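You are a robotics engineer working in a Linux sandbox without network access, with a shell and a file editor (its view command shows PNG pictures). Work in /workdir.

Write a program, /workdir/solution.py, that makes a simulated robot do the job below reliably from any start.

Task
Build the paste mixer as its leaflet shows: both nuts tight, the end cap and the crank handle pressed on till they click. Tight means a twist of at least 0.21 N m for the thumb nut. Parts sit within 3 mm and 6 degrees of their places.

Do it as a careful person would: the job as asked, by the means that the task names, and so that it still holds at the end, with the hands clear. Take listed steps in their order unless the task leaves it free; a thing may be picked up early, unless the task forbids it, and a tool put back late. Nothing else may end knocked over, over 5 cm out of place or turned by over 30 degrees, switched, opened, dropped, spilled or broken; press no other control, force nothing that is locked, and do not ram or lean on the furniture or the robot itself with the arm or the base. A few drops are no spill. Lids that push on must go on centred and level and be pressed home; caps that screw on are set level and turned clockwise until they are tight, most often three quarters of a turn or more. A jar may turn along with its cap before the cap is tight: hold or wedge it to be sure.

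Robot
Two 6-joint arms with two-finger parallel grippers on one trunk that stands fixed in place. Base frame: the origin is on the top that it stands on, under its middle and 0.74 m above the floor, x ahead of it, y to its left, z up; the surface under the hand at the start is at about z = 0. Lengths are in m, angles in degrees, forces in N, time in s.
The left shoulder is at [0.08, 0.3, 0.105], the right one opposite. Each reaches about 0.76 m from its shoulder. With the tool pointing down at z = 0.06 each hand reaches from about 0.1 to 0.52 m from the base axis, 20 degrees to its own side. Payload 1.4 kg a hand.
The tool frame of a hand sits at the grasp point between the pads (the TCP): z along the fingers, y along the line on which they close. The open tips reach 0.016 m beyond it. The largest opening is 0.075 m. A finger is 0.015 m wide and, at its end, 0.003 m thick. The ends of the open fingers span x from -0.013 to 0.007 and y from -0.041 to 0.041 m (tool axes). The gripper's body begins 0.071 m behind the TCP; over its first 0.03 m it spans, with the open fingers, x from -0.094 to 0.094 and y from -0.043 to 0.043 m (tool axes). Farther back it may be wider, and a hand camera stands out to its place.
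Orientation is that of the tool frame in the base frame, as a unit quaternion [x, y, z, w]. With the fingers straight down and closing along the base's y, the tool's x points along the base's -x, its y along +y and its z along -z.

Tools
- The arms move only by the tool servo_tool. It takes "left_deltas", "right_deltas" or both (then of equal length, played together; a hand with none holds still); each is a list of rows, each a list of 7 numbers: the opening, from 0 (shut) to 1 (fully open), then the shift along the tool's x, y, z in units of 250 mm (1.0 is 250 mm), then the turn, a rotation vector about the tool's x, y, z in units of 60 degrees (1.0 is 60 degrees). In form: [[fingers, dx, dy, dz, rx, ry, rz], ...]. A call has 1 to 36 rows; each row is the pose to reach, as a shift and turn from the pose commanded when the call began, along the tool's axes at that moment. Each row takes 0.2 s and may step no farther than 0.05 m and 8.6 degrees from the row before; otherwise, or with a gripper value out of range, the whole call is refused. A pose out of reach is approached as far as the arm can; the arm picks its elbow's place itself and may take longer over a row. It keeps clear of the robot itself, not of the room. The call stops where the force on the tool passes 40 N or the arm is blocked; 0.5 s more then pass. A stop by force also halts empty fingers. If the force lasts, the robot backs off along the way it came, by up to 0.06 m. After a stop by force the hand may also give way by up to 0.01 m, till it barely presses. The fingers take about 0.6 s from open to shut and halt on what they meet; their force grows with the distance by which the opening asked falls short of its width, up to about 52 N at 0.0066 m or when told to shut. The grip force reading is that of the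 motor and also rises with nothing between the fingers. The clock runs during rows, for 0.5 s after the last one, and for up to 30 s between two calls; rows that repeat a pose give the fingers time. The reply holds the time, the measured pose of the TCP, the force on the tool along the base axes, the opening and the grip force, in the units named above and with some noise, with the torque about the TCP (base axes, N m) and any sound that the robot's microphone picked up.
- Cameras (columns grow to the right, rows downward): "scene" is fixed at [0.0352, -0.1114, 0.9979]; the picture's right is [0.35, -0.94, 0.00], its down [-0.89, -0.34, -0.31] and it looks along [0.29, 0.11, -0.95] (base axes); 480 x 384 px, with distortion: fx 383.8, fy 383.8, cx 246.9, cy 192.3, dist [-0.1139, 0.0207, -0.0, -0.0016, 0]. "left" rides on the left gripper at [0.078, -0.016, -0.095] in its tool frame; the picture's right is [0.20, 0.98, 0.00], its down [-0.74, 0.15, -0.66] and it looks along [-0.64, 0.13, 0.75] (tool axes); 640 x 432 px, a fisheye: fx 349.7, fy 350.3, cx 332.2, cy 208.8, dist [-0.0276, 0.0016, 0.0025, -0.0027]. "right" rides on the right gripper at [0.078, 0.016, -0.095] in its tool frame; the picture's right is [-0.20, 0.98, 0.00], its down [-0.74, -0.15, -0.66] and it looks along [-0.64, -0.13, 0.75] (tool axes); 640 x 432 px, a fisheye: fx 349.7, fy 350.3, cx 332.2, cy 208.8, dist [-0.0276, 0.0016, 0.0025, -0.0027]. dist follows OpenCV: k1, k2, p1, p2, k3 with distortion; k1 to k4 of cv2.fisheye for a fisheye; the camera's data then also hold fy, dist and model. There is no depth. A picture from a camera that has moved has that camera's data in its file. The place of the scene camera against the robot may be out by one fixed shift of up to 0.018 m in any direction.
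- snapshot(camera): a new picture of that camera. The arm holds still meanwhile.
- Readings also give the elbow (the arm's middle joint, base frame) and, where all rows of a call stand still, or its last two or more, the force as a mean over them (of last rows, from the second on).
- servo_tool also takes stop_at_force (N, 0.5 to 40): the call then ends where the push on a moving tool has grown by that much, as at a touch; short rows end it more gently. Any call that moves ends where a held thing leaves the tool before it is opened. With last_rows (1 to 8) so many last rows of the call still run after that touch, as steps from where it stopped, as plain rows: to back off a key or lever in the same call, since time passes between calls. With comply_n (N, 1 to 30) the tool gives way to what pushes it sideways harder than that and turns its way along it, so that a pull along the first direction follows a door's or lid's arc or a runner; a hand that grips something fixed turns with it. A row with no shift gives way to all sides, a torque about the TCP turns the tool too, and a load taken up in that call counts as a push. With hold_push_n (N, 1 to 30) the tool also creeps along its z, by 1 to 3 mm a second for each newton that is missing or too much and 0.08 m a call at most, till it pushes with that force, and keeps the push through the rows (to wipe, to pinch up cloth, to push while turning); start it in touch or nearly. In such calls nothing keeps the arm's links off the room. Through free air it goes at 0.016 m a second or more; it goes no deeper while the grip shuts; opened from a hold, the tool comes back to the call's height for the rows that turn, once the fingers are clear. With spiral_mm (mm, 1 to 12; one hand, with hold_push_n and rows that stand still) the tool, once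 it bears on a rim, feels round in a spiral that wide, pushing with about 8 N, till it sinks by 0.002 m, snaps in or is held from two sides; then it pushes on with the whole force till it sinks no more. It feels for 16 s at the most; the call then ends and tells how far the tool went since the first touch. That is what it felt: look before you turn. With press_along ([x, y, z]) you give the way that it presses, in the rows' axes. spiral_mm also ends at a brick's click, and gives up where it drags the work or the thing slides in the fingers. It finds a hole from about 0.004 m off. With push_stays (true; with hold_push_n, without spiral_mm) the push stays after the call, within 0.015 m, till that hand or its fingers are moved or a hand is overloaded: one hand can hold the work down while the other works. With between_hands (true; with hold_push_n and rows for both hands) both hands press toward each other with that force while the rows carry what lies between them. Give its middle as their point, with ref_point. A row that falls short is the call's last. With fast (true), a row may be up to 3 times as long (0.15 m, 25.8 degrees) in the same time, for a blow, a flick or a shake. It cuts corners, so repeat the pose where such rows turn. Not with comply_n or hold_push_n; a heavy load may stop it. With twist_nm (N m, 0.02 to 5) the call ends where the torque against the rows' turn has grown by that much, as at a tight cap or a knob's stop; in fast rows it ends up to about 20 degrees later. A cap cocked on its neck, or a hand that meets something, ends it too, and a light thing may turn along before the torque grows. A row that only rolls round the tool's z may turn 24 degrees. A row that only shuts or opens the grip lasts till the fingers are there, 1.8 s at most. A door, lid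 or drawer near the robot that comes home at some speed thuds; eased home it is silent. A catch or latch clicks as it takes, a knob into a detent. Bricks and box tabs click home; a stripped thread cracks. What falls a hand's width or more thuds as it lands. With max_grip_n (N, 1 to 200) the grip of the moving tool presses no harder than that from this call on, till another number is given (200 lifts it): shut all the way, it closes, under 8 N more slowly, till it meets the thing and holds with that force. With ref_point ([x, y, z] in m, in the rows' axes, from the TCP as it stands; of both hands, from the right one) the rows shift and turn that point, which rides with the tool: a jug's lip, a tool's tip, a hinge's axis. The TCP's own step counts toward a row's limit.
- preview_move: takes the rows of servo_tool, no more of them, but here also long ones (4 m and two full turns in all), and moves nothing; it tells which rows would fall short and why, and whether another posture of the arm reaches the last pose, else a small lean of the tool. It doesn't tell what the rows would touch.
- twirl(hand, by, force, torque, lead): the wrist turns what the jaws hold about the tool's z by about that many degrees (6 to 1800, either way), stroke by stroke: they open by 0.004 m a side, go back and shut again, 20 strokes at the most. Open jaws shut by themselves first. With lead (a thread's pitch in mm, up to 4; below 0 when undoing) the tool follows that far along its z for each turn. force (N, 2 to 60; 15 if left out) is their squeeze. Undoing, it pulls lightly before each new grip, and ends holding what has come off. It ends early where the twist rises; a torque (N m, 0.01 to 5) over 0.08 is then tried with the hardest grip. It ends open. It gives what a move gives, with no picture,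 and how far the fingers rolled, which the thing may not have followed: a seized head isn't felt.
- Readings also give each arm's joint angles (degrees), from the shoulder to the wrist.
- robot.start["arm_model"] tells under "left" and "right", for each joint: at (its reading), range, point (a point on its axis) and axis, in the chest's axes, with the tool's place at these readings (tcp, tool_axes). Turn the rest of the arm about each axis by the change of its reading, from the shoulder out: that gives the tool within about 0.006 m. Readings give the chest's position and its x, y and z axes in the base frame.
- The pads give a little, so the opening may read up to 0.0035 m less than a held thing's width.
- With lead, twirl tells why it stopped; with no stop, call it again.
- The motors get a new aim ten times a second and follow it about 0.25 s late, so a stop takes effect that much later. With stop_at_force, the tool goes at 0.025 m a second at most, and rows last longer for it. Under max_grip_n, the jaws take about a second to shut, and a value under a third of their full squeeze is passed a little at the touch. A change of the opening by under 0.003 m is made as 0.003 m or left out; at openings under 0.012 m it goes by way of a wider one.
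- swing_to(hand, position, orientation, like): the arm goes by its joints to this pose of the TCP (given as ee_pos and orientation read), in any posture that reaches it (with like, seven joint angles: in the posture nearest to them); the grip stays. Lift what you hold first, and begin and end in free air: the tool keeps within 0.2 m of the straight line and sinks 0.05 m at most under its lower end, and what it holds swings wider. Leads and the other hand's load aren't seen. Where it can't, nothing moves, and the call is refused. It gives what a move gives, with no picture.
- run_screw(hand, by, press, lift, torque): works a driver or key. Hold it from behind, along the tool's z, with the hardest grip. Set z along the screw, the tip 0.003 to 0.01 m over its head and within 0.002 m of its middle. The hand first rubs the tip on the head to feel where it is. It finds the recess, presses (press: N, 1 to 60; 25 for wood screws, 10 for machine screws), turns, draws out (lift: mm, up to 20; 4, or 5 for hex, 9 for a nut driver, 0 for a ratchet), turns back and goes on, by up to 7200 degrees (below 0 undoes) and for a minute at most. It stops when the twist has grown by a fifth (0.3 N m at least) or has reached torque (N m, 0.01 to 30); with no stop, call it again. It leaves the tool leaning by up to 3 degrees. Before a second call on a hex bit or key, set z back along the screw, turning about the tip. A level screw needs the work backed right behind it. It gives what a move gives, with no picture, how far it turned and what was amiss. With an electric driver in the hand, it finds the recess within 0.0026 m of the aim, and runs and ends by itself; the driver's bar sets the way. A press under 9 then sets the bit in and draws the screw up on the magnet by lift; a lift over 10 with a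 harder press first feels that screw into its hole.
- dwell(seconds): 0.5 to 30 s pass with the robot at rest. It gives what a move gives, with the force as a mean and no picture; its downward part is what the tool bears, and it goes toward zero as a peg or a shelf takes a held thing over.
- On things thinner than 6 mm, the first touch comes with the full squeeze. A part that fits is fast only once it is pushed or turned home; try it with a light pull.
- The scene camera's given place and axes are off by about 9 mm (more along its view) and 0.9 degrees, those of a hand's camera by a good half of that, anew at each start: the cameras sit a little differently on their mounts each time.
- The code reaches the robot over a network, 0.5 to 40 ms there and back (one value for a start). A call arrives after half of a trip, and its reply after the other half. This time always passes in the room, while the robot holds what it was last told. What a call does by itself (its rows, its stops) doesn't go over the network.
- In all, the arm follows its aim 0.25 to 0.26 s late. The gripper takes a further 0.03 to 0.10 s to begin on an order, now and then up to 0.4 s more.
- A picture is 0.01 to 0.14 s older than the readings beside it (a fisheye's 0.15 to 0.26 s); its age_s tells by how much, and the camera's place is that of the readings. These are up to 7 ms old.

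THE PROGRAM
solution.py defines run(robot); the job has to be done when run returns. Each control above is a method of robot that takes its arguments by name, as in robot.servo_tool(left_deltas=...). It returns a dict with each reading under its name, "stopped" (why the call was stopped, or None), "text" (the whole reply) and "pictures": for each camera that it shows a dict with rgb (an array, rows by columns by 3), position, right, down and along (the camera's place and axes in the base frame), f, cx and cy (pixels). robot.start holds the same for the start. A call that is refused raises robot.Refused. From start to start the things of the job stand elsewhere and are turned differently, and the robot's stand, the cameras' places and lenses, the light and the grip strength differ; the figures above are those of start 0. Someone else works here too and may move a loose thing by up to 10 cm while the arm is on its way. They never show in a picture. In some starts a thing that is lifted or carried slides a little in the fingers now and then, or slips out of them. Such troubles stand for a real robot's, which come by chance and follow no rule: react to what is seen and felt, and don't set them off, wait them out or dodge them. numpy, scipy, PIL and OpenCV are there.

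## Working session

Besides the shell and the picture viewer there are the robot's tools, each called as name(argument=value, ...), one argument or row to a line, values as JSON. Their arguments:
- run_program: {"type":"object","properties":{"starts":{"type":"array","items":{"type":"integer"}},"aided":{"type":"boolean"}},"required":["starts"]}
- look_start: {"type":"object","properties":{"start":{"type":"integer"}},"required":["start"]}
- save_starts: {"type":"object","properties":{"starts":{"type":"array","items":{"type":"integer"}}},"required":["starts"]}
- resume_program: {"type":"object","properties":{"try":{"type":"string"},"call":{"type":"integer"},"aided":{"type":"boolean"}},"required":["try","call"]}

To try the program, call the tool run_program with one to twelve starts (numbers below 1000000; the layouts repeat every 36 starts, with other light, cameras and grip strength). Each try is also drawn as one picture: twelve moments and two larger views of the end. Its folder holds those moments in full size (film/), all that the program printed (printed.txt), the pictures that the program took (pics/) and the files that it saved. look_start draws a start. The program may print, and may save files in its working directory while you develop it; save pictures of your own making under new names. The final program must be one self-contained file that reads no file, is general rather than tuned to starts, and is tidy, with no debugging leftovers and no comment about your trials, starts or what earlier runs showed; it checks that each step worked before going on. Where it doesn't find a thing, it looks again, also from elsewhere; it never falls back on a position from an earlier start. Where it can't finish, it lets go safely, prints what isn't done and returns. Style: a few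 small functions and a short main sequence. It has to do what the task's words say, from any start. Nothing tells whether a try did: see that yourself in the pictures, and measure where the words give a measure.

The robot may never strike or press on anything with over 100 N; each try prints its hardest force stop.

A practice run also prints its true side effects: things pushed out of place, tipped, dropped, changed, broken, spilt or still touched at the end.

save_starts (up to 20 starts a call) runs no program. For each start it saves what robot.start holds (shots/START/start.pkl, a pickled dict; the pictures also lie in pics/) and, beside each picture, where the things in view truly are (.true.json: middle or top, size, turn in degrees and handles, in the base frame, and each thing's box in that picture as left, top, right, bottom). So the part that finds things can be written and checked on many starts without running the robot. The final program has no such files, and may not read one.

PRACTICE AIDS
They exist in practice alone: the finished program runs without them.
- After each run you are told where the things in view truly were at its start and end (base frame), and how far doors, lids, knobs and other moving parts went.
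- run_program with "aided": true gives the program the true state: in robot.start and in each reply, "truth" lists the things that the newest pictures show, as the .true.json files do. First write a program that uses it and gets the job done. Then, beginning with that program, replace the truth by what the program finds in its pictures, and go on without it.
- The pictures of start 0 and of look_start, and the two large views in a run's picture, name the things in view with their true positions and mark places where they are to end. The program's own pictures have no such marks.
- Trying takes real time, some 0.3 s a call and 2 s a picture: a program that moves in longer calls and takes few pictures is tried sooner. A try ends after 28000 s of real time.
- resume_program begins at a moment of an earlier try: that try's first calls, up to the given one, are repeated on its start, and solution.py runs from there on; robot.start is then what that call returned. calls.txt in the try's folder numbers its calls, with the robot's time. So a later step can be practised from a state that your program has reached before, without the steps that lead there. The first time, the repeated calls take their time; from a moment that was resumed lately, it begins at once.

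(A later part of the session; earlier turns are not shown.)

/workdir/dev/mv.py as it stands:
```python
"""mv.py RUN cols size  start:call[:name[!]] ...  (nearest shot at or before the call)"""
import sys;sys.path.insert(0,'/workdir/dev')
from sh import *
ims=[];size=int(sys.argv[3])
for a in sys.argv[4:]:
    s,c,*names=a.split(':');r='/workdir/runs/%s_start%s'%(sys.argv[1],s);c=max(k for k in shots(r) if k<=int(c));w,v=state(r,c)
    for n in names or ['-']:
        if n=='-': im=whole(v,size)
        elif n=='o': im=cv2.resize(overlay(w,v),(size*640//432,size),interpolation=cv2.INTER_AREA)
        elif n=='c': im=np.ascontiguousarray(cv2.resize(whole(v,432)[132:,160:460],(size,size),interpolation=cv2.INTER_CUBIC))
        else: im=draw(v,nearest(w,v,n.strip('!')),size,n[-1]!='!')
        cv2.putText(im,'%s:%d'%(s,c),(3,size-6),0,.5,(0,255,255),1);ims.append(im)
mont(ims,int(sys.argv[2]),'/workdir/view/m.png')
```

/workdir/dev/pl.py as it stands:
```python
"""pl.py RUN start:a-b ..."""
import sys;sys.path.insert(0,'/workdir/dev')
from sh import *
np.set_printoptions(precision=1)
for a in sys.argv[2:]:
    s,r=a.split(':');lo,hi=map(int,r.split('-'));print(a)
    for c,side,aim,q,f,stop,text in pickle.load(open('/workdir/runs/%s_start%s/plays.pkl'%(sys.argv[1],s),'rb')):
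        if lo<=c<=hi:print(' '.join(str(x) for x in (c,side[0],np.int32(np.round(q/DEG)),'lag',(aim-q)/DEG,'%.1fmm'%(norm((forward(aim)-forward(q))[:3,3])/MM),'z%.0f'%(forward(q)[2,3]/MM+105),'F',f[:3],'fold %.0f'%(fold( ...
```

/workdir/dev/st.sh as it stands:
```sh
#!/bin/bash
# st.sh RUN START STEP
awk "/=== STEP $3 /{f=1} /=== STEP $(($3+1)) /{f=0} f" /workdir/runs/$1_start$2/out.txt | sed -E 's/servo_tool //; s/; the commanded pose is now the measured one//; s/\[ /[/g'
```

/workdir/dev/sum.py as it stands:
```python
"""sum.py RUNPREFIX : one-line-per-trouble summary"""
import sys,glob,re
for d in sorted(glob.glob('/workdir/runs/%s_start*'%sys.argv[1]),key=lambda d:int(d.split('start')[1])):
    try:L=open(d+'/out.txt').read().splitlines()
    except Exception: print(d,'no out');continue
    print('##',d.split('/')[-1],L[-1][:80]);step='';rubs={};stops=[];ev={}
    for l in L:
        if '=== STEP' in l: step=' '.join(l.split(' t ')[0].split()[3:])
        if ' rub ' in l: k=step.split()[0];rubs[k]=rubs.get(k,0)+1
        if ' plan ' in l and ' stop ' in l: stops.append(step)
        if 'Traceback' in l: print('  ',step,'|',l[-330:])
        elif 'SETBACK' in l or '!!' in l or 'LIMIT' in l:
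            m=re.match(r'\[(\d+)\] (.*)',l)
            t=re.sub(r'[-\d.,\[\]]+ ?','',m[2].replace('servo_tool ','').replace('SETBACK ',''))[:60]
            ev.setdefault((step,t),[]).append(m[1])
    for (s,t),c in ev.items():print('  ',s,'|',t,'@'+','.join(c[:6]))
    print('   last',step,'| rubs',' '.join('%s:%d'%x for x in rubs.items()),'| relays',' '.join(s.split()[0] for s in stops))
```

run_program(
  starts=[0,1,2,3,4,5,6,7,8,9,10,11],
  aided=true,
)

```text
start 0: the program ran to its end; ended at 1277 s after 1134 calls; force stops 0; side effects: none; picture: runs/026_start0/film.png
truly, at the start (base frame, m): mixer base middle [0.335, 0.132, 0.066], turned -88.0 degrees; mixer bowl middle [0.278, 0.436, 0.024], turned 8.0 degrees; gear deck middle [0.406, 0.403, 0.025], turned -86.0 degrees; gear cover middle [0.487, 0.408, 0.015], turned -86.0 degrees; long sleeve middle [0.297, -0.124, 0.028], turned 178.0 degrees; short sleeve middle [0.183, 0.185, 0.015], turned 25.0 degrees; beater middle [0.38, -0.106, 0.013], turned -2.0 degrees; small gear middle [0.498, 0.086, 0.01], turned -151.0 degrees; long sleeve middle [0.438, 0.03, 0.028], turned 55.0 degrees; short sleeve middle [0.218, 0.043, 0.015], turned 65.0 degrees; beater middle [0.529, -0.167, 0.013], turned 48.0 degrees; small gear middle [0.166, -0.127, 0.01], turned -129.0 degrees; bush middle [0.295, -0.245, 0.004], turned -142.0 degrees; drive gear middle [0.201, -0.025, 0.035], turned -39.0 degrees; crank arm middle [0.16, -0.247, 0.015], turned -177.0 degrees; thumb nut middle [0.505, 0.193, 0.007], turned -31.0 degrees
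truly, at the end (base frame, m): mixer base middle [0.335, 0.132, 0.066], turned -88.0 degrees; mixer bowl middle [0.338, 0.131, 0.04], turned -113.0 degrees; gear deck middle [0.336, 0.132, 0.085], turned -88.0 degrees; gear cover middle [0.335, 0.132, 0.11], turned -88.0 degrees; short sleeve middle [0.331, 0.236, 0.093], turned 27.0 degrees; beater middle [0.335, 0.15, 0.064], turned 92.0 degrees; small gear middle [0.336, 0.113, 0.095], turned 166.0 degrees; long sleeve middle [0.331, 0.236, 0.044], turned 57.0 degrees; beater middle [0.336, 0.113, 0.064], turned 166.0 degrees; small gear middle [0.335, 0.15, 0.095], turned -88.0 degrees; drive gear middle [0.338, 0.071, 0.12], turned 7.0 degrees; crank arm middle [0.341, 0.049, 0.148], turned -83.0 degrees; thumb nut middle [0.339, 0.028, 0.12], turned -66.0 degrees; thumb nut middle [0.331, 0.236, 0.12], turned -32.0 degrees; crank handle middle [0.343, 0.026, 0.157], turned -159.0 degrees; end cap middle [0.338, 0.07, 0.153], turned -165.0 degrees
Setback: the crank sits badly in the fingers
Setback: the crank was not where it had been seen
The paste mixer is built.

start 1: the program ran to its end; ended at 1227 s after 1069 calls; force stops 0; side effects: none; picture: runs/026_start1/film.png
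truly, at the start (base frame, m): mixer base middle [0.408, -0.035, 0.066], turned -94.0 degrees; mixer bowl middle [0.15, 0.13, 0.024], turned 169.0 degrees; gear deck middle [0.349, 0.304, 0.013], turned 92.0 degrees; gear cover middle [0.49, 0.273, 0.015], turned -87.0 degrees; long sleeve middle [0.33, 0.16, 0.028], turned -4.0 degrees; short sleeve middle [0.35, -0.227, 0.015], turned -129.0 degrees; beater middle [0.344, -0.362, 0.013], turned -13.0 degrees; small gear middle [0.114, -0.105, 0.01], turned -144.0 degrees; long sleeve middle [0.146, -0.018, 0.028], turned 58.0 degrees; short sleeve middle [0.132, 0.031, 0.015], turned 174.0 degrees; beater middle [0.233, -0.097, 0.013], turned 53.0 degrees; small gear middle [0.195, -0.335, 0.01], turned -32.0 degrees; bush middle [0.238, -0.135, 0.004], turned -49.0 degrees; drive gear middle [0.609, -0.253, 0.035], turned -23.0 degrees; crank arm middle [0.29, -0.492, 0.015], turned 36.0 degrees; thumb nut middle [0.239, -0.234, 0.007], turned 72.0 degrees
truly, at the end (base frame, m): mixer base middle [0.408, -0.035, 0.066], turned -94.0 degrees; mixer bowl middle [0.411, -0.035, 0.04], turned 140.0 degrees; gear deck middle [0.408, -0.035, 0.085], turned -95.0 degrees; gear cover middle [0.409, -0.035, 0.11], turned -95.0 degrees; long sleeve middle [0.417, 0.069, 0.044], turned -2.0 degrees; short sleeve middle [0.4, -0.139, 0.093], turned -44.0 degrees; beater middle [0.406, -0.052, 0.064], turned 71.0 degrees; small gear middle [0.407, -0.052, 0.095], turned -108.0 degrees; long sleeve middle [0.4, -0.139, 0.044], turned 23.0 degrees; short sleeve middle [0.417, 0.069, 0.093], turned -175.0 degrees; beater middle [0.41, -0.016, 0.064], turned 55.0 degrees; small gear middle [0.41, -0.016, 0.095], turned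 56.0 degrees; drive gear middle [0.404, -0.097, 0.121], turned -4.0 degrees; crank arm middle [0.402, -0.12, 0.148], turned -94.0 degrees; thumb nut middle [0.4, -0.138, 0.12], turned 107.0 degrees; thumb nut middle [0.416, 0.069, 0.12], turned -94.0 degrees
Setback: the deck was not where it had been seen
Setback: the bush was not where it had been seen
The paste mixer is built.

start 2: the program ran to its end; ended at 747 s after 674 calls; force stops 0; side effects: mx tip is still touched; picture: runs/026_start2/film.png
truly, at the start (base frame, m): mixer base middle [0.305, 0.13, 0.066], turned -90.0 degrees; mixer bowl middle [0.183, 0.349, 0.024], turned -96.0 degrees; gear deck middle [0.339, 0.414, 0.025], turned -87.0 degrees; gear cover middle [0.421, 0.419, 0.015], turned -87.0 degrees; long sleeve middle [0.121, 0.129, 0.028], turned -154.0 degrees; short sleeve middle [0.221, 0.446, 0.015], turned -25.0 degrees; beater middle [0.43, 0.162, 0.013], turned 128.0 degrees; small gear middle [0.346, -0.179, 0.01], turned 94.0 degrees; long sleeve middle [0.405, 0.245, 0.028], turned -35.0 degrees; short sleeve middle [0.16, 0.177, 0.015], turned 91.0 degrees; beater middle [0.439, 0.006, 0.013], turned -170.0 degrees; small gear middle [0.376, -0.32, 0.01], turned 131.0 degrees; bush middle [0.538, -0.142, 0.004], turned 5.0 degrees; drive gear middle [0.225, -0.063, 0.035], turned -101.0 degrees; crank arm middle [0.116, -0.053, 0.015], turned -149.0 degrees; thumb nut middle [0.33, -0.122, 0.007], turned -102.0 degrees
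truly, at the end (base frame, m): mixer base middle [0.305, 0.13, 0.066], turned -90.0 degrees; mixer bowl middle [0.303, 0.128, 0.04], turned -103.0 degrees; gear deck middle [0.306, 0.13, 0.085], turned -90.0 degrees; gear cover middle [0.421, 0.419, 0.015], turned -87.0 degrees; long sleeve middle [0.305, 0.026, 0.044], turned -169.0 degrees; short sleeve middle [0.221, 0.446, 0.015], turned -25.0 degrees; beater middle [0.43, 0.162, 0.013], turned 128.0 degrees; small gear middle [0.346, -0.179, 0.01], turned 94.0 degrees; long sleeve middle [0.305, 0.234, 0.044], turned -35.0 degrees; short sleeve middle [0.16, 0.177, 0.015], turned 91.0 degrees; beater middle [0.439, 0.006, 0.013], turned -170.0 degrees; small gear middle [0.376, -0.32, 0.01], turned 131.0 degrees; bush middle [0.538, -0.142, 0.004], turned 5.0 degrees; drive gear middle [0.225, -0.063, 0.035], turned -101.0 degrees; crank arm middle [0.116, -0.053, 0.015], turned -149.0 degrees; thumb nut middle [0.33, -0.122, 0.007], turned -102.0 degrees
Setback: the bowl was not where it had been seen
Setback: the bush is not quite home
Setback: the bush sits badly in the fingers
Setback: the bush does not go down
Setback: there is nowhere to put the bush
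Setback: there is nowhere to put the bush
Setback: there is nowhere to put the bush
Setback: there is nowhere to put the bush
Setback: there is nowhere to put the bush
Setback: there is nowhere to put the bush
Setback: there is nowhere to put the bush
Setback: there is nowhere to put the bush
Setback: there is nowhere to put the bush
Setback: there is nowhere to put the bush
Setback: there is nowhere to put the bush
Setback: there is nowhere to put the bush
Setback: there is nowhere to put the bush
Not done: the bush and all that follows it.

start 3: the program ran to its end; ended at 1380 s after 1307 calls; force stops 0; side effects: none; picture: runs/026_start3/film.png
truly, at the start (base frame, m): mixer base middle [0.355, -0.02, 0.066], turned -90.0 degrees; mixer bowl middle [0.215, 0.219, 0.024], turned 142.0 degrees; gear deck middle [0.376, 0.323, 0.025], turned 90.0 degrees; gear cover middle [0.477, 0.25, 0.015], turned -90.0 degrees; long sleeve middle [0.546, 0.292, 0.028], turned 55.0 degrees; short sleeve middle [0.37, -0.215, 0.015], turned 132.0 degrees; beater middle [0.499, 0.077, 0.013], turned -163.0 degrees; small gear middle [0.482, 0.009, 0.01], turned -174.0 degrees; long sleeve middle [0.341, 0.153, 0.028], turned -86.0 degrees; short sleeve middle [0.225, -0.071, 0.015], turned 43.0 degrees; beater middle [0.156, -0.063, 0.013], turned -120.0 degrees; small gear middle [0.446, -0.382, 0.01], turned -111.0 degrees; bush middle [0.414, -0.316, 0.004], turned 102.0 degrees; drive gear middle [0.194, -0.251, 0.035], turned -89.0 degrees; crank arm middle [0.49, -0.135, 0.015], turned 15.0 degrees; thumb nut middle [0.197, 0.061, 0.007], turned -19.0 degrees
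truly, at the end (base frame, m): mixer base middle [0.355, -0.02, 0.066], turned -90.0 degrees; mixer bowl middle [0.359, -0.02, 0.04], turned 85.0 degrees; gear deck middle [0.354, -0.02, 0.085], turned -90.0 degrees; gear cover middle [0.355, -0.019, 0.11], turned -90.0 degrees; long sleeve middle [0.355, -0.124, 0.044], turned -4.0 degrees; short sleeve middle [0.354, -0.124, 0.093], turned -169.0 degrees; beater middle [0.354, -0.002, 0.064], turned 111.0 degrees; small gear middle [0.355, -0.039, 0.095], turned -171.0 degrees; long sleeve middle [0.355, 0.084, 0.044], turned -100.0 degrees; short sleeve middle [0.355, 0.084, 0.093], turned 73.0 degrees; beater middle [0.355, -0.039, 0.064], turned 92.0 degrees; small gear middle [0.354, -0.002, 0.095], turned -77.0 degrees; bush middle [0.354, -0.081, 0.082], turned 129.0 degrees; drive gear middle [0.354, -0.081, 0.12], turned -90.0 degrees; crank arm middle [0.355, -0.103, 0.148], turned -90.0 degrees; thumb nut middle [0.355, 0.084, 0.12], turned 18.0 degrees
Setback: the handle does not go down
The paste mixer is built.

start 4: the program ran to its end; ended at 1317 s after 1168 calls; force stops 0; side effects: none; picture: runs/026_start4/film.png
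truly, at the start (base frame, m): mixer base middle [0.341, -0.104, 0.066], turned -81.0 degrees; mixer bowl middle [0.158, 0.164, 0.024], turned -122.0 degrees; gear deck middle [0.383, 0.21, 0.025], turned -78.0 degrees; gear cover middle [0.463, 0.227, 0.015], turned -78.0 degrees; long sleeve middle [0.096, -0.047, 0.028], turned 106.0 degrees; beater middle [0.472, 0.019, 0.013], turned 32.0 degrees; small gear middle [0.255, -0.418, 0.01], turned 133.0 degrees; long sleeve middle [0.164, 0.036, 0.028], turned 55.0 degrees; short sleeve middle [0.38, -0.332, 0.015], turned 103.0 degrees; beater middle [0.493, -0.453, 0.013], turned -144.0 degrees; bush middle [0.503, -0.14, 0.004], turned -8.0 degrees; drive gear middle [0.293, -0.321, 0.035], turned 10.0 degrees; crank arm middle [0.215, -0.176, 0.015], turned 114.0 degrees; thumb nut middle [0.214, -0.333, 0.007], turned -33.0 degrees; thumb nut middle [0.476, -0.192, 0.007], turned 107.0 degrees; crank handle middle [0.5, -0.066, 0.011], turned -150.0 degrees
truly, at the end (base frame, m): mixer base middle [0.34, -0.104, 0.066], turned -81.0 degrees; mixer bowl middle [0.343, -0.106, 0.04], turned -154.0 degrees; gear deck middle [0.341, -0.104, 0.085], turned -81.0 degrees; gear cover middle [0.34, -0.103, 0.11], turned -81.0 degrees; long sleeve middle [0.357, -0.206, 0.044], turned -20.0 degrees; short sleeve middle [0.324, -0.001, 0.093], turned -83.0 degrees; beater middle [0.337, -0.086, 0.064], turned 43.0 degrees; small gear middle [0.337, -0.086, 0.095], turned -139.0 degrees; long sleeve middle [0.324, -0.001, 0.044], turned 19.0 degrees; short sleeve middle [0.356, -0.206, 0.093], turned 53.0 degrees; beater middle [0.344, -0.122, 0.064], turned 54.0 degrees; small gear middle [0.344, -0.122, 0.095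], turned -126.0 degrees; drive gear middle [0.35, -0.164, 0.121], turned 11.0 degrees; crank arm middle [0.354, -0.186, 0.148], turned -79.0 degrees; thumb nut middle [0.357, -0.207, 0.12], turned -61.0 degrees; thumb nut middle [0.324, -0.001, 0.12], turned 93.0 degrees
Setback: out of reach
The paste mixer is built.

start 5: the program ran to its end; ended at 1160 s after 1030 calls; force stops 0; side effects: none; picture: runs/026_start5/film.png
truly, at the start (base frame, m): mixer base middle [0.355, -0.07, 0.066], turned -90.0 degrees; mixer bowl middle [0.158, 0.135, 0.024], turned 8.0 degrees; gear deck middle [0.396, 0.192, 0.025], turned -94.0 degrees; gear cover middle [0.477, 0.187, 0.015], turned -94.0 degrees; long sleeve middle [0.261, 0.127, 0.028], turned -134.0 degrees; short sleeve middle [0.345, -0.308, 0.015], turned -58.0 degrees; beater middle [0.59, -0.409, 0.013], turned 111.0 degrees; small gear middle [0.252, -0.254, 0.01], turned 169.0 degrees; long sleeve middle [0.22, -0.135, 0.028], turned -21.0 degrees; short sleeve middle [0.48, -0.008, 0.015], turned -121.0 degrees; beater middle [0.134, -0.437, 0.013], turned 81.0 degrees; small gear middle [0.205, -0.338, 0.01], turned -157.0 degrees; bush middle [0.249, -0.094, 0.004], turned 148.0 degrees; drive gear middle [0.408, -0.417, 0.035], turned -11.0 degrees; crank arm middle [0.074, -0.165, 0.015], turned -5.0 degrees; thumb nut middle [0.464, -0.187, 0.007], turned 19.0 degrees
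truly, at the end (base frame, m): mixer base middle [0.355, -0.07, 0.066], turned -90.0 degrees; mixer bowl middle [0.358, -0.07, 0.04], turned -18.0 degrees; gear deck middle [0.355, -0.07, 0.085], turned -90.0 degrees; gear cover middle [0.354, -0.071, 0.11], turned -90.0 degrees; short sleeve middle [0.355, -0.174, 0.093], turned -14.0 degrees; beater middle [0.354, -0.052, 0.064], turned 31.0 degrees; small gear middle [0.355, -0.088, 0.095], turned 135.0 degrees; long sleeve middle [0.355, -0.174, 0.044], turned -5.0 degrees; beater middle [0.355, -0.088, 0.064], turned 135.0 degrees; small gear middle [0.354, -0.052, 0.095], turned -59.0 degrees; bush middle [0.355, -0.131, 0.082], turned 163.0 degrees; drive gear middle [0.354, -0.132, 0.121], turned 0.0 degrees; crank arm middle [0.354, -0.155, 0.148], turned -90.0 degrees; thumb nut middle [0.355, -0.174, 0.12], turned -18.0 degrees; thumb nut middle [0.355, 0.034, 0.12], turned 48.0 degrees; crank handle middle [0.516, -0.078, 0.011], turned -38.0 degrees
Setback: out of reach
Setback: something is in the arm's way
Setback: out of reach
Setback: no grip reaches the cap
Setback: no grip reaches the cap
Setback: no grip reaches the cap
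Setback: no grip reaches the cap
Setback: no grip reaches the cap
Setback: no grip reaches the cap
Setback: no grip reaches the cap
Setback: no grip reaches the cap
Not done: the cap and all that follows it.

start 6: the program ran to its end; ended at 1245 s after 1100 calls; force stops 0; side effects: none; picture: runs/026_start6/film.png
truly, at the start (base frame, m): mixer base middle [0.355, 0.13, 0.066], turned -90.0 degrees; mixer bowl middle [0.276, 0.35, 0.024], turned -89.0 degrees; gear deck middle [0.395, 0.398, 0.025], turned -98.0 degrees; gear cover middle [0.476, 0.386, 0.015], turned -98.0 degrees; long sleeve middle [0.461, 0.114, 0.028], turned 16.0 degrees; short sleeve middle [0.194, 0.049, 0.015], turned -13.0 degrees; beater middle [0.473, -0.256, 0.013], turned 156.0 degrees; small gear middle [0.189, -0.179, 0.01], turned 163.0 degrees; long sleeve middle [0.515, 0.176, 0.028], turned -55.0 degrees; short sleeve middle [0.223, 0.115, 0.015], turned -122.0 degrees; beater middle [0.433, -0.036, 0.013], turned -38.0 degrees; small gear middle [0.261, -0.039, 0.01], turned 42.0 degrees; drive gear middle [0.469, 0.057, 0.035], turned 174.0 degrees; crank arm middle [0.366, -0.058, 0.015], turned -71.0 degrees; thumb nut middle [0.162, 0.28, 0.007], turned 138.0 degrees; thumb nut middle [0.316, -0.13, 0.007], turned -89.0 degrees
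truly, at the end (base frame, m): mixer base middle [0.355, 0.13, 0.066], turned -90.0 degrees; mixer bowl middle [0.353, 0.128, 0.04], turned -123.0 degrees; gear deck middle [0.355, 0.13, 0.085], turned -90.0 degrees; gear cover middle [0.355, 0.13, 0.11], turned -90.0 degrees; short sleeve middle [0.355, 0.026, 0.093], turned 4.0 degrees; small gear middle [0.355, 0.149, 0.095], turned 179.0 degrees; long sleeve middle [0.355, 0.026, 0.044], turned -114.0 degrees; short sleeve middle [0.355, 0.234, 0.093], turned -47.0 degrees; small gear middle [0.355, 0.112, 0.095], turned 44.0 degrees; drive gear middle [0.356, 0.068, 0.121], turned -177.0 degrees; crank arm middle [0.357, 0.046, 0.148], turned -88.0 degrees; thumb nut middle [0.355, 0.234, 0.12], turned 101.0 degrees; thumb nut middle [0.355, 0.026, 0.12], turned -95.0 degrees; crank handle middle [0.359, 0.022, 0.156], turned 145.0 degrees; end cap middle [0.356, 0.067, 0.153], turned -133.0 degrees; column middle [0.265, -0.435, 0.024], turned -90.0 degrees
Setback: the bowl was not where it had been seen
Setback: something is in the arm's way
The paste mixer is built.

start 7: the program ran to its end; ended at 1317 s after 1195 calls; force stops 0; side effects: none; picture: runs/026_start7/film.png
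truly, at the start (base frame, m): mixer base middle [0.346, -0.016, 0.066], turned -92.0 degrees; mixer bowl middle [0.227, 0.202, 0.024], turned 170.0 degrees; gear deck middle [0.399, 0.319, 0.024], turned 97.0 degrees; gear cover middle [0.476, 0.268, 0.015], turned -90.0 degrees; long sleeve middle [0.236, 0.09, 0.028], turned 42.0 degrees; short sleeve middle [0.153, -0.152, 0.015], turned 147.0 degrees; beater middle [0.338, -0.186, 0.013], turned 77.0 degrees; small gear middle [0.141, -0.235, 0.01], turned -164.0 degrees; long sleeve middle [0.246, -0.019, 0.028], turned -147.0 degrees; short sleeve middle [0.416, 0.148, 0.015], turned 178.0 degrees; beater middle [0.278, -0.237, 0.013], turned -109.0 degrees; small gear middle [0.477, 0.021, 0.01], turned 132.0 degrees; bush middle [0.21, 0.034, 0.004], turned 146.0 degrees; drive gear middle [0.429, -0.486, 0.035], turned -113.0 degrees; crank arm middle [0.346, -0.308, 0.015], turned 54.0 degrees; thumb nut middle [0.21, -0.084, 0.007], turned 111.0 degrees
truly, at the end (base frame, m): mixer base middle [0.346, -0.016, 0.066], turned -92.0 degrees; mixer bowl middle [0.35, -0.019, 0.04], turned 142.0 degrees; gear deck middle [0.346, -0.016, 0.085], turned -92.0 degrees; gear cover middle [0.346, -0.015, 0.11], turned -92.0 degrees; long sleeve middle [0.349, 0.088, 0.044], turned 41.0 degrees; short sleeve middle [0.343, -0.12, 0.093], turned -65.0 degrees; beater middle [0.347, 0.002, 0.064], turned 118.0 degrees; small gear middle [0.347, 0.002, 0.095], turned -62.0 degrees; long sleeve middle [0.343, -0.12, 0.044], turned -148.0 degrees; short sleeve middle [0.349, 0.088, 0.093], turned 177.0 degrees; beater middle [0.345, -0.034, 0.064], turned -116.0 degrees; small gear middle [0.345, -0.034, 0.095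], turned 158.0 degrees; drive gear middle [0.344, -0.077, 0.121], turned -88.0 degrees; crank arm middle [0.344, -0.099, 0.148], turned -88.0 degrees; thumb nut middle [0.343, -0.12, 0.12], turned 74.0 degrees; thumb nut middle [0.349, 0.088, 0.12], turned 68.0 degrees
The paste mixer is built.

start 8: the program ran to its end; ended at 1207 s after 1071 calls; force stops 0; side effects: none; picture: runs/026_start8/film.png
truly, at the start (base frame, m): mixer base middle [0.355, 0.03, 0.066], turned -90.0 degrees; mixer bowl middle [0.224, 0.305, 0.024], turned 85.0 degrees; gear deck middle [0.39, 0.315, 0.025], turned -93.0 degrees; gear cover middle [0.471, 0.31, 0.015], turned -93.0 degrees; long sleeve middle [0.46, 0.154, 0.028], turned -96.0 degrees; short sleeve middle [0.218, 0.095, 0.015], turned -10.0 degrees; beater middle [0.372, -0.212, 0.013], turned 158.0 degrees; small gear middle [0.329, -0.364, 0.01], turned 64.0 degrees; long sleeve middle [0.232, -0.036, 0.028], turned 10.0 degrees; short sleeve middle [0.362, -0.298, 0.015], turned 57.0 degrees; beater middle [0.117, -0.129, 0.013], turned 93.0 degrees; small gear middle [0.561, -0.223, 0.01], turned 59.0 degrees; bush middle [0.223, 0.199, 0.004], turned -11.0 degrees; drive gear middle [0.214, -0.406, 0.035], turned -122.0 degrees; crank arm middle [0.166, -0.053, 0.015], turned 8.0 degrees; thumb nut middle [0.496, -0.005, 0.007], turned -20.0 degrees
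truly, at the end (base frame, m): mixer base middle [0.355, 0.03, 0.066], turned -90.0 degrees; mixer bowl middle [0.357, 0.03, 0.04], turned -40.0 degrees; gear deck middle [0.355, 0.03, 0.085], turned -90.0 degrees; gear cover middle [0.355, 0.031, 0.11], turned -90.0 degrees; long sleeve middle [0.355, -0.074, 0.044], turned 11.0 degrees; short sleeve middle [0.355, -0.074, 0.093], turned 118.0 degrees; drive gear middle [0.354, -0.031, 0.121], turned -1.0 degrees; crank arm middle [0.353, -0.054, 0.148], turned -90.0 degrees; thumb nut middle [0.355, 0.134, 0.12], turned -13.0 degrees; thumb nut middle [0.355, -0.074, 0.12], turned 92.0 degrees; crank handle middle [0.353, -0.077, 0.157], turned -150.0 degrees; end cap middle [0.354, -0.032, 0.153], turned -28.0 degrees; column middle [0.265, -0.535, 0.024], turned -90.0 degrees; plate rest middle [0.429, 0.312, 0.006], turned -93.0 degrees; dome middle [0.365, -0.555, 0.029], turned -90.0 degrees; boiler middle [0.27, -0.64, 0.033], turned -90.0 degrees
Setback: out of reach
Setback: the small gear was not where it had been seen
The paste mixer is built.

start 9: the program ran to its end; ended at 1165 s after 1030 calls; force stops 0; side effects: none; picture: runs/026_start9/film.png
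truly, at the start (base frame, m): mixer base middle [0.353, 0.135, 0.066], turned -89.0 degrees; mixer bowl middle [0.246, 0.358, 0.024], turned 14.0 degrees; gear deck middle [0.395, 0.437, 0.025], turned -85.0 degrees; gear cover middle [0.477, 0.444, 0.015], turned -85.0 degrees; long sleeve middle [0.162, 0.05, 0.028], turned 100.0 degrees; short sleeve middle [0.507, 0.029, 0.015], turned 170.0 degrees; beater middle [0.227, 0.107, 0.013], turned -4.0 degrees; small gear middle [0.198, -0.045, 0.01], turned 69.0 degrees; long sleeve middle [0.101, 0.073, 0.028], turned -173.0 degrees; short sleeve middle [0.49, 0.217, 0.015], turned -72.0 degrees; beater middle [0.492, -0.255, 0.013], turned 117.0 degrees; small gear middle [0.229, 0.234, 0.01], turned -179.0 degrees; bush middle [0.324, -0.164, 0.004], turned -96.0 degrees; drive gear middle [0.336, -0.078, 0.035], turned 47.0 degrees; crank arm middle [0.26, -0.133, 0.015], turned -74.0 degrees; thumb nut middle [0.119, 0.177, 0.007], turned -101.0 degrees
truly, at the end (base frame, m): mixer base middle [0.353, 0.135, 0.066], turned -89.0 degrees; mixer bowl middle [0.356, 0.134, 0.04], turned -128.0 degrees; gear deck middle [0.354, 0.135, 0.085], turned -89.0 degrees; gear cover middle [0.353, 0.136, 0.11], turned -89.0 degrees; long sleeve middle [0.352, 0.239, 0.044], turned 87.0 degrees; short sleeve middle [0.355, 0.031, 0.093], turned 141.0 degrees; beater middle [0.354, 0.153, 0.064], turned 91.0 degrees; small gear middle [0.353, 0.154, 0.095], turned 91.0 degrees; long sleeve middle [0.356, 0.031, 0.044], turned 68.0 degrees; short sleeve middle [0.351, 0.239, 0.093], turned -56.0 degrees; beater middle [0.354, 0.117, 0.064], turned 136.0 degrees; small gear middle [0.355, 0.117, 0.095], turned -134.0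 degrees; drive gear middle [0.355, 0.074, 0.12], turned 90.0 degrees; crank arm middle [0.354, 0.052, 0.148], turned -90.0 degrees; thumb nut middle [0.351, 0.239, 0.12], turned -120.0 degrees; thumb nut middle [0.355, 0.031, 0.12], turned 137.0 degrees
The paste mixer is built.

start 10: the program ran to its end; ended at 1307 s after 1171 calls; force stops 0; side effects: none; picture: runs/026_start10/film.png
truly, at the start (base frame, m): mixer base middle [0.348, -0.193, 0.066], turned 89.0 degrees; mixer bowl middle [0.162, 0.143, 0.024], turned -72.0 degrees; gear deck middle [0.418, 0.215, 0.025], turned -90.0 degrees; gear cover middle [0.5, 0.214, 0.015], turned -90.0 degrees; long sleeve middle [0.483, -0.172, 0.028], turned -163.0 degrees; short sleeve middle [0.228, -0.201, 0.015], turned -37.0 degrees; beater middle [0.375, -0.421, 0.013], turned 113.0 degrees; small gear middle [0.307, -0.506, 0.01], turned -88.0 degrees; long sleeve middle [0.326, 0.11, 0.028], turned -31.0 degrees; beater middle [0.214, -0.441, 0.013], turned -117.0 degrees; small gear middle [0.302, -0.431, 0.01], turned 175.0 degrees; bush middle [0.346, 0.069, 0.004], turned -81.0 degrees; drive gear middle [0.082, -0.062, 0.035], turned -103.0 degrees; crank arm middle [0.547, -0.383, 0.015], turned 147.0 degrees; thumb nut middle [0.357, -0.002, 0.007], turned 66.0 degrees; thumb nut middle [0.239, -0.094, 0.007], turned 165.0 degrees
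truly, at the end (base frame, m): mixer base middle [0.348, -0.193, 0.066], turned 89.0 degrees; mixer bowl middle [0.352, -0.194, 0.04], turned -99.0 degrees; gear deck middle [0.349, -0.193, 0.085], turned -91.0 degrees; gear cover middle [0.348, -0.193, 0.11], turned -92.0 degrees; long sleeve middle [0.351, -0.089, 0.044], turned -149.0 degrees; short sleeve middle [0.35, -0.09, 0.093], turned -23.0 degrees; beater middle [0.349, -0.175, 0.064], turned 58.0 degrees; small gear middle [0.349, -0.176, 0.095], turned -32.0 degrees; long sleeve middle [0.346, -0.297, 0.044], turned -62.0 degrees; short sleeve middle [0.345, -0.297, 0.093], turned 81.0 degrees; beater middle [0.349, -0.211, 0.064], turned 73.0 degrees; small gear middle [0.349, -0.211, 0.095], turned -106.0 degrees; drive gear middle [0.347, -0.254, 0.12], turned -91.0 degrees; crank arm middle [0.347, -0.277, 0.148], turned -91.0 degrees; thumb nut middle [0.351, -0.089, 0.12], turned 43.0 degrees; thumb nut middle [0.346, -0.297, 0.12], turned 64.0 degrees
Setback: something is in the arm's way
Setback: something is in the arm's way
Setback: something is in the arm's way
Setback: something is in the arm's way
Setback: the beater was not where it had been seen
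Setback: the beater was not where it had been seen
Setback: the beater sits badly in the fingers
Setback: the small gear was not where it had been seen
The paste mixer is built.

start 11: the program ran to its end; ended at 1658 s after 1517 calls; force stops 0; side effects: mx crank is still touched; picture: runs/026_start11/film.png
truly, at the start (base frame, m): mixer base middle [0.31, 0.037, 0.066], turned 91.0 degrees; mixer bowl middle [0.202, 0.34, 0.024], turned 48.0 degrees; gear deck middle [0.414, 0.304, 0.025], turned -91.0 degrees; gear cover middle [0.496, 0.303, 0.015], turned -91.0 degrees; long sleeve middle [0.285, 0.222, 0.028], turned 124.0 degrees; short sleeve middle [0.163, -0.038, 0.015], turned -132.0 degrees; beater middle [0.329, -0.194, 0.013], turned 76.0 degrees; small gear middle [0.137, -0.161, 0.01], turned -16.0 degrees; long sleeve middle [0.419, -0.03, 0.028], turned -11.0 degrees; short sleeve middle [0.143, 0.104, 0.015], turned -26.0 degrees; beater middle [0.465, 0.124, 0.013], turned 9.0 degrees; small gear middle [0.384, -0.314, 0.01], turned -168.0 degrees; bush middle [0.305, -0.344, 0.004], turned 101.0 degrees; drive gear middle [0.251, -0.263, 0.035], turned 178.0 degrees; crank arm middle [0.545, -0.198, 0.015], turned -174.0 degrees; thumb nut middle [0.32, -0.14, 0.007], turned 0.0 degrees
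truly, at the end (base frame, m): mixer base middle [0.31, 0.037, 0.066], turned 91.0 degrees; mixer bowl middle [0.311, 0.038, 0.04], turned 57.0 degrees; gear deck middle [0.31, 0.037, 0.085], turned -89.0 degrees; gear cover middle [0.311, 0.037, 0.11], turned -89.0 degrees; long sleeve middle [0.309, 0.141, 0.044], turned 138.0 degrees; short sleeve middle [0.312, -0.067, 0.093], turned -131.0 degrees; beater middle [0.311, 0.019, 0.064], turned 106.0 degrees; small gear middle [0.311, 0.019, 0.095], turned 16.0 degrees; long sleeve middle [0.312, -0.067, 0.044], turned -24.0 degrees; short sleeve middle [0.309, 0.142, 0.093], turned -55.0 degrees; beater middle [0.309, 0.055, 0.064], turned 91.0 degrees; small gear middle [0.309, 0.056, 0.095], turned -89.0 degrees; drive gear middle [0.311, -0.024, 0.12], turned 136.0 degrees; crank arm middle [0.318, -0.044, 0.165], turned -75.0 degrees; thumb nut middle [0.309, 0.141, 0.12], turned -48.0 degrees; thumb nut middle [0.312, -0.067, 0.12], turned -151.0 degrees
Setback: the small gear sits badly in the fingers
Setback: the crank does not go down
Setback: the crank does not go down
```

```bash
cd /workdir && python3 dev/sum.py 026 | grep -v "heard''snap"
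```

```text
## 026_start0 [1134] END t 1277 real 1960 cpu 70
   15 crank | the crank sits badly in the fingers @931
   15 crank | the crank was not where it had been seen @957
   last 17 handle | rubs  | relays 6 13 15 15
## 026_start1 [1069] END t 1227 real 2019 cpu 63
   3 deck | the deck was not where it had been seen @287
   4 bush | the bush was not where it had been seen @339
   14 nut | !! stopped in row (right hand): the held thing left the tool @887,889
   last 17 handle | rubs 16:2 | relays 
## 026_start2 [674] END t 747 real 1103 cpu 41
   2 bowl | the bowl was not where it had been seen @357
   4 bush | the bush is not quite home @532
   4 bush | the bush sits badly in the fingers @571
   4 bush | the bush does not go down @674
   4 bush | there is nowhere to put the bush @674,674,674,674,674,674
   last 4 bush | rubs 0:25 1:1 4:74 | relays 
## 026_start3 [1307] END t 1380 real 2816 cpu 64
   17 handle | the handle does not go down @1230
   last 17 handle | rubs 1:5 5:3 15:51 17:48 | relays 6 15
## 026_start4 [1168] END t 1317 real 2441 cpu 63
   5 beater | !! None ('right hand out of reachapproached as far as the ar @347
   5 beater | out of reach @347
   last 17 handle | rubs 1:4 5:2 9:80 15:3 | relays 5 11
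## 026_start5 [1030] END t 1160 real 1692 cpu 93
   15 crank | !! None ('left hand out of reachapproached as far as the arm @951,958,960
   15 crank | out of reach @951,960
   15 crank | something is in the arm's way @959
   16 cap | no grip reaches the cap @1029,1029,1029,1029,1029,1029
   last 16 cap | rubs 1:14 5:11 12:3 | relays 5 11 15 15 15 15
## 026_start6 [1100] END t 1245 real 1852 cpu 86
   2 bowl | the bowl was not where it had been seen @241
   6 beater | something is in the arm's way @416
   last 17 handle | rubs 0:2 6:1 | relays 6 6 13 17
## 026_start7 [1195] END t 1316 real 2209 cpu 68
   last 17 handle | rubs 8:62 | relays 5 15 17
## 026_start8 [1071] END t 1208 real 1848 cpu 64
   8 small gear | !! None ('right hand out of reachapproached as far as the ar @526
   8 small gear | out of reach @526
   9 small gear | the small gear was not where it had been seen @577
   last 17 handle | rubs 1:1 5:1 | relays 5 8
## 026_start9 [1030] END t 1165 real 1852 cpu 59
   last 17 handle | rubs 0:1 15:1 | relays 6 13
## 026_start10 [1171] END t 1307 real 1893 cpu 95
   3 deck | something is in the arm's way @271,274,277
   6 beater | something is in the arm's way @450
   6 beater | the beater was not where it had been seen @465,482
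   6 beater | the beater sits badly in the fingers @501
   6 beater | !! stopped in row (right hand): the held thing left the tool @507
   9 small gear | the small gear was not where it had been seen @640
   13 nut | !! None ('right hand out of reachapproached as far as the ar @923
   14 nut | !! None ('right hand out of reachapproached as far as the ar @1013
   last 17 handle | rubs 15:1 | relays 5 6 6 6 6 12
## 026_start11 [1517] END t 1658 real 4201 cpu 64
   9 small gear | the small gear sits badly in the fingers @601
   15 crank | the crank does not go down @1169,1361
   15 crank | LIMIT @1517
   last 15 crank | rubs 3:10 6:21 15:250 | relays 6 15
```

```bash
cd /workdir && for s in 3 7 10; do dev/st.sh 026 $s 2 | grep "ring\|sunk\|FITTED\|gripped" | cut -c1-130; done; python3 dev/pl.py 026 7:$(dev/st.sh 026 7 2 | grep sunk | head -1 | sed -E 's/\[([0-9]+)\].*/\1/')-$(dev/st.sh 026 7 2 | grep FITTED | sed -E 's/\[([0-9]+)\].*/\1/') | cut -d']' -f2-; a=""; for s in 3 7 10; do a="$a $s:$(dev/st.sh 026 $s 2 | grep sunk | sed -E 's/\[([0-9]+)\].*/\1/'|head -1):o $s:$(dev/st.sh 026 $s 2 | grep FITTED | sed -E 's/\[([0-9]+)\].*/\1/'):o"; done; python3 dev/mv.py 026 2 400 $a
```

```text
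[231] gripped bowl width 4.6 off [0.2 -1.4 -2.1] | err [0.1 0.6 -2.6] tilt 1/3
[250] sunk [-1.3 1.8 -1.2] twist 0 [-0.9, -2.3, 1.1] | err [3.2 -0.3 -2.2] tilt 1/3
[251] ring [6.9 -0.2 -0.1] | err [3.5 0.8 -3. ] tilt 2/4 [2.7 8.2 1. ]
[252] ring [-5.3 -0.9 -0.8] | err [3.3 -0.8 -1.6] tilt 1/3 [-3. -3.6 -0.6]
[253] ring [0.3 5.8 2.2] | err [2.6 -0.2 -2.1] tilt 1/4 [-5.5 5.8 2.9]
[254] ring [-0.9 -9.5 -1.5] | err [4.3 0.7 -2.5] tilt 1/4 [8. -3.3 -0.5]
[255] ring [8. -0.3 0.9] | err [3.7 0.7 -2.8] tilt 2/4 [5.5 8.8 2.2]
[256] ring [-6.1 0.2 -1.4] | err [2.9 -0.7 -2. ] tilt 1/3 [-2.5 -3.7 -1. ]
[257] ring [-1.1 8. 2. ] | err [2.8 -0.6 -2.3] tilt 2/4 [-6.6 6. 2.7]
[258] ring [-0.8 -8.8 -1.4] | err [4.7 0.6 -2.5] tilt 1/4 [9.7 -3.3 -0.5]
[264] FITTED bowl 0.99 [0.1 0. 0.8 0.1 -0.4 0.1] | err [-0.1 -4.1 0.8] tilt 0/0
[227] gripped bowl width 4.1 off [-0.5 -0.4 -1.5] | err [1.7 5.4 -2.2] tilt 0/3
[244] sunk [1.6 3.5 0.7] twist 0 [0.9, 1.4, 2.5] | err [3.1 0.9 -0.3] tilt 1/3
[245] ring [6.3 -0.6 -0. ] | err [4. 1.5 -0.1] tilt 2/4 [7.9 6.4 2.9]
[246] ring [-5.5 -0. -1.5] | err [1.9 0.4 -0.2] tilt 1/4 [-3.1 0.8 0.8]
[247] ring [-1. 3.5 1. ] | err [2.6 0.4 -0.7] tilt 1/4 [-0.6 6.2 3.3]
[248] ring [0.5 -10.9 -1.1] | err [4.4 1.7 -0.9] tilt 1/4 [8.5 -6.1 1.1]
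[249] ring [6.9 -1.4 -0.1] | err [3.4 2.5 -0. ] tilt 2/4 [11.2 3.1 3. ]
[250] ring [-5.7 -0.2 -1.2] | err [2.8 0.5 -0.1] tilt 1/3 [-1.1 -2.5 0.9]
[251] ring [-0.9 4.7 -0.6] | err [2.9 1.1 -0.3] tilt 1/4 [1.1 4.7 1.7]
[252] ring [0.4 -8.3 -1.4] | err [4.5 2.3 -0.8] tilt 1/4 [9.6 -6.5 1.2]
[258] FITTED bowl 0.95 [1.6 -2.3 0.5 0.1 -0.1 -1.7] | err [-0.1 -3.9 0.5] tilt 0/0
[219] gripped bowl width 4.7 off [-0.5 -0.5 -0.9] | err [4.8 -0.8 -4.2] tilt 0/4
[235] sunk [1.8 2.1 -0.6] twist 0 [-0.2, 0.2, 1.6] | err [4.3 -0.6 -1.6] tilt 1/3
[236] ring [4.8 -2.4 -0.8] | err [4.2 0.2 -1.4] tilt 1/4 [7.7 1.9 0.6]
[237] ring [-5.3 -1.4 -1.4] | err [5.1 -0. -1.5] tilt 1/4 [-2. -2.4 -0.5]
[238] ring [-0.6 3.1 0.2] | err [2.6 -0.6 -2. ] tilt 1/4 [-0.4 3.7 1. ]
[239] ring [-2. -7. -0.8] | err [4.8 1. -1.8] tilt 1/4 [3.8 -6.1 0.2]
[240] ring [6.7 -0.4 0.3] | err [4.9 1. -1. ] tilt 1/4 [9.2 3.2 2. ]
[241] ring [-6.6 -0.8 -0.9] | err [4.1 0.4 -1.4] tilt 0/3 [-2.9 -4.1 -0.4]
[242] ring [-0.5 4.3 0. ] | err [3.4 -0.5 -1.2] tilt 0/3 [-0. 3.1 0.8]
[243] ring [-1.5 -8.1 -1.3] | err [5.1 0.6 -2.1] tilt 1/4 [6. -8.5 -0.1]
[250] FITTED bowl 0.96 [0.6 -1.6 0.1 -0.3 0.1 -1.1] | err [0.7 -4.1 0.1] tilt 0/0
7:244-258
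 lag [-0.1 0.2 0.3 -0.5 0.1 -0.3] 2.3mm z67 F [0.9 1.4 2.5] fold 123 
 lag [-0.3 -0.1 -0.5 -0.9 0.8 -0.6] 8.9mm z69 F [ 0.1 -1. -2.9] fold 126 
 lag [-0.1 -0.3 -0.2 0.2 -0.3 0.1] 2.9mm z67 F [0.8 1.4 0.3] fold 119 
 lag [-0. 0.1 -0.5 -2. -0.1 -0.4] 11.5mm z70 F [1.3 2.7 2.8] fold 125 
 lag [ 0.1 -0.2 -0.3 -0.2 0.7 0.1] 3.9mm z67 F [-1.3 -1. -1.2] fold 118 
 lag [-0.2 -0.1 -0.7 -0.8 0.6 -0.4] 8.8mm z68 F [-2.1 -3.4 -3.2] fold 124 
 lag [ 0.1 -0.2 -0.2 0.1 -0. -0.1] 2.6mm z67 F [4. 5.6 0.6] fold 117 
 lag [-0. 0.1 -0.8 -1.4 0.1 -0.4] 11.1mm z68 F [-1.1 -2.1 -0.1] fold 123 
 lag [-0.2 -0.2 -0.3 0.5 0.5 -0.3] 4.4mm z67 F [1.4 5. 1.3] fold 116 
 lag [-0.2 0.1 -0.9 -0.3 0.2 -0.4] 7.9mm z67 F [-0.7 -1.7 -0.7] fold 117 
 lag [-0.1 0.1 -0.4 -0.7 0.2 -0.3] 5.2mm z67 F [-0.1 -0.7 -0.4] fold 119 
 lag [ 0. 0.1 -0.1 0.1 0.1 0. ] 0.2mm z67 F [ 0.6 1.7 -0.3] fold 118 
 lag [-0.1 0.2 -0.8 0.4 -0.1 -0. ] 3.6mm z99 F [ 0.1 -1.4 -2. ] fold 123 
```

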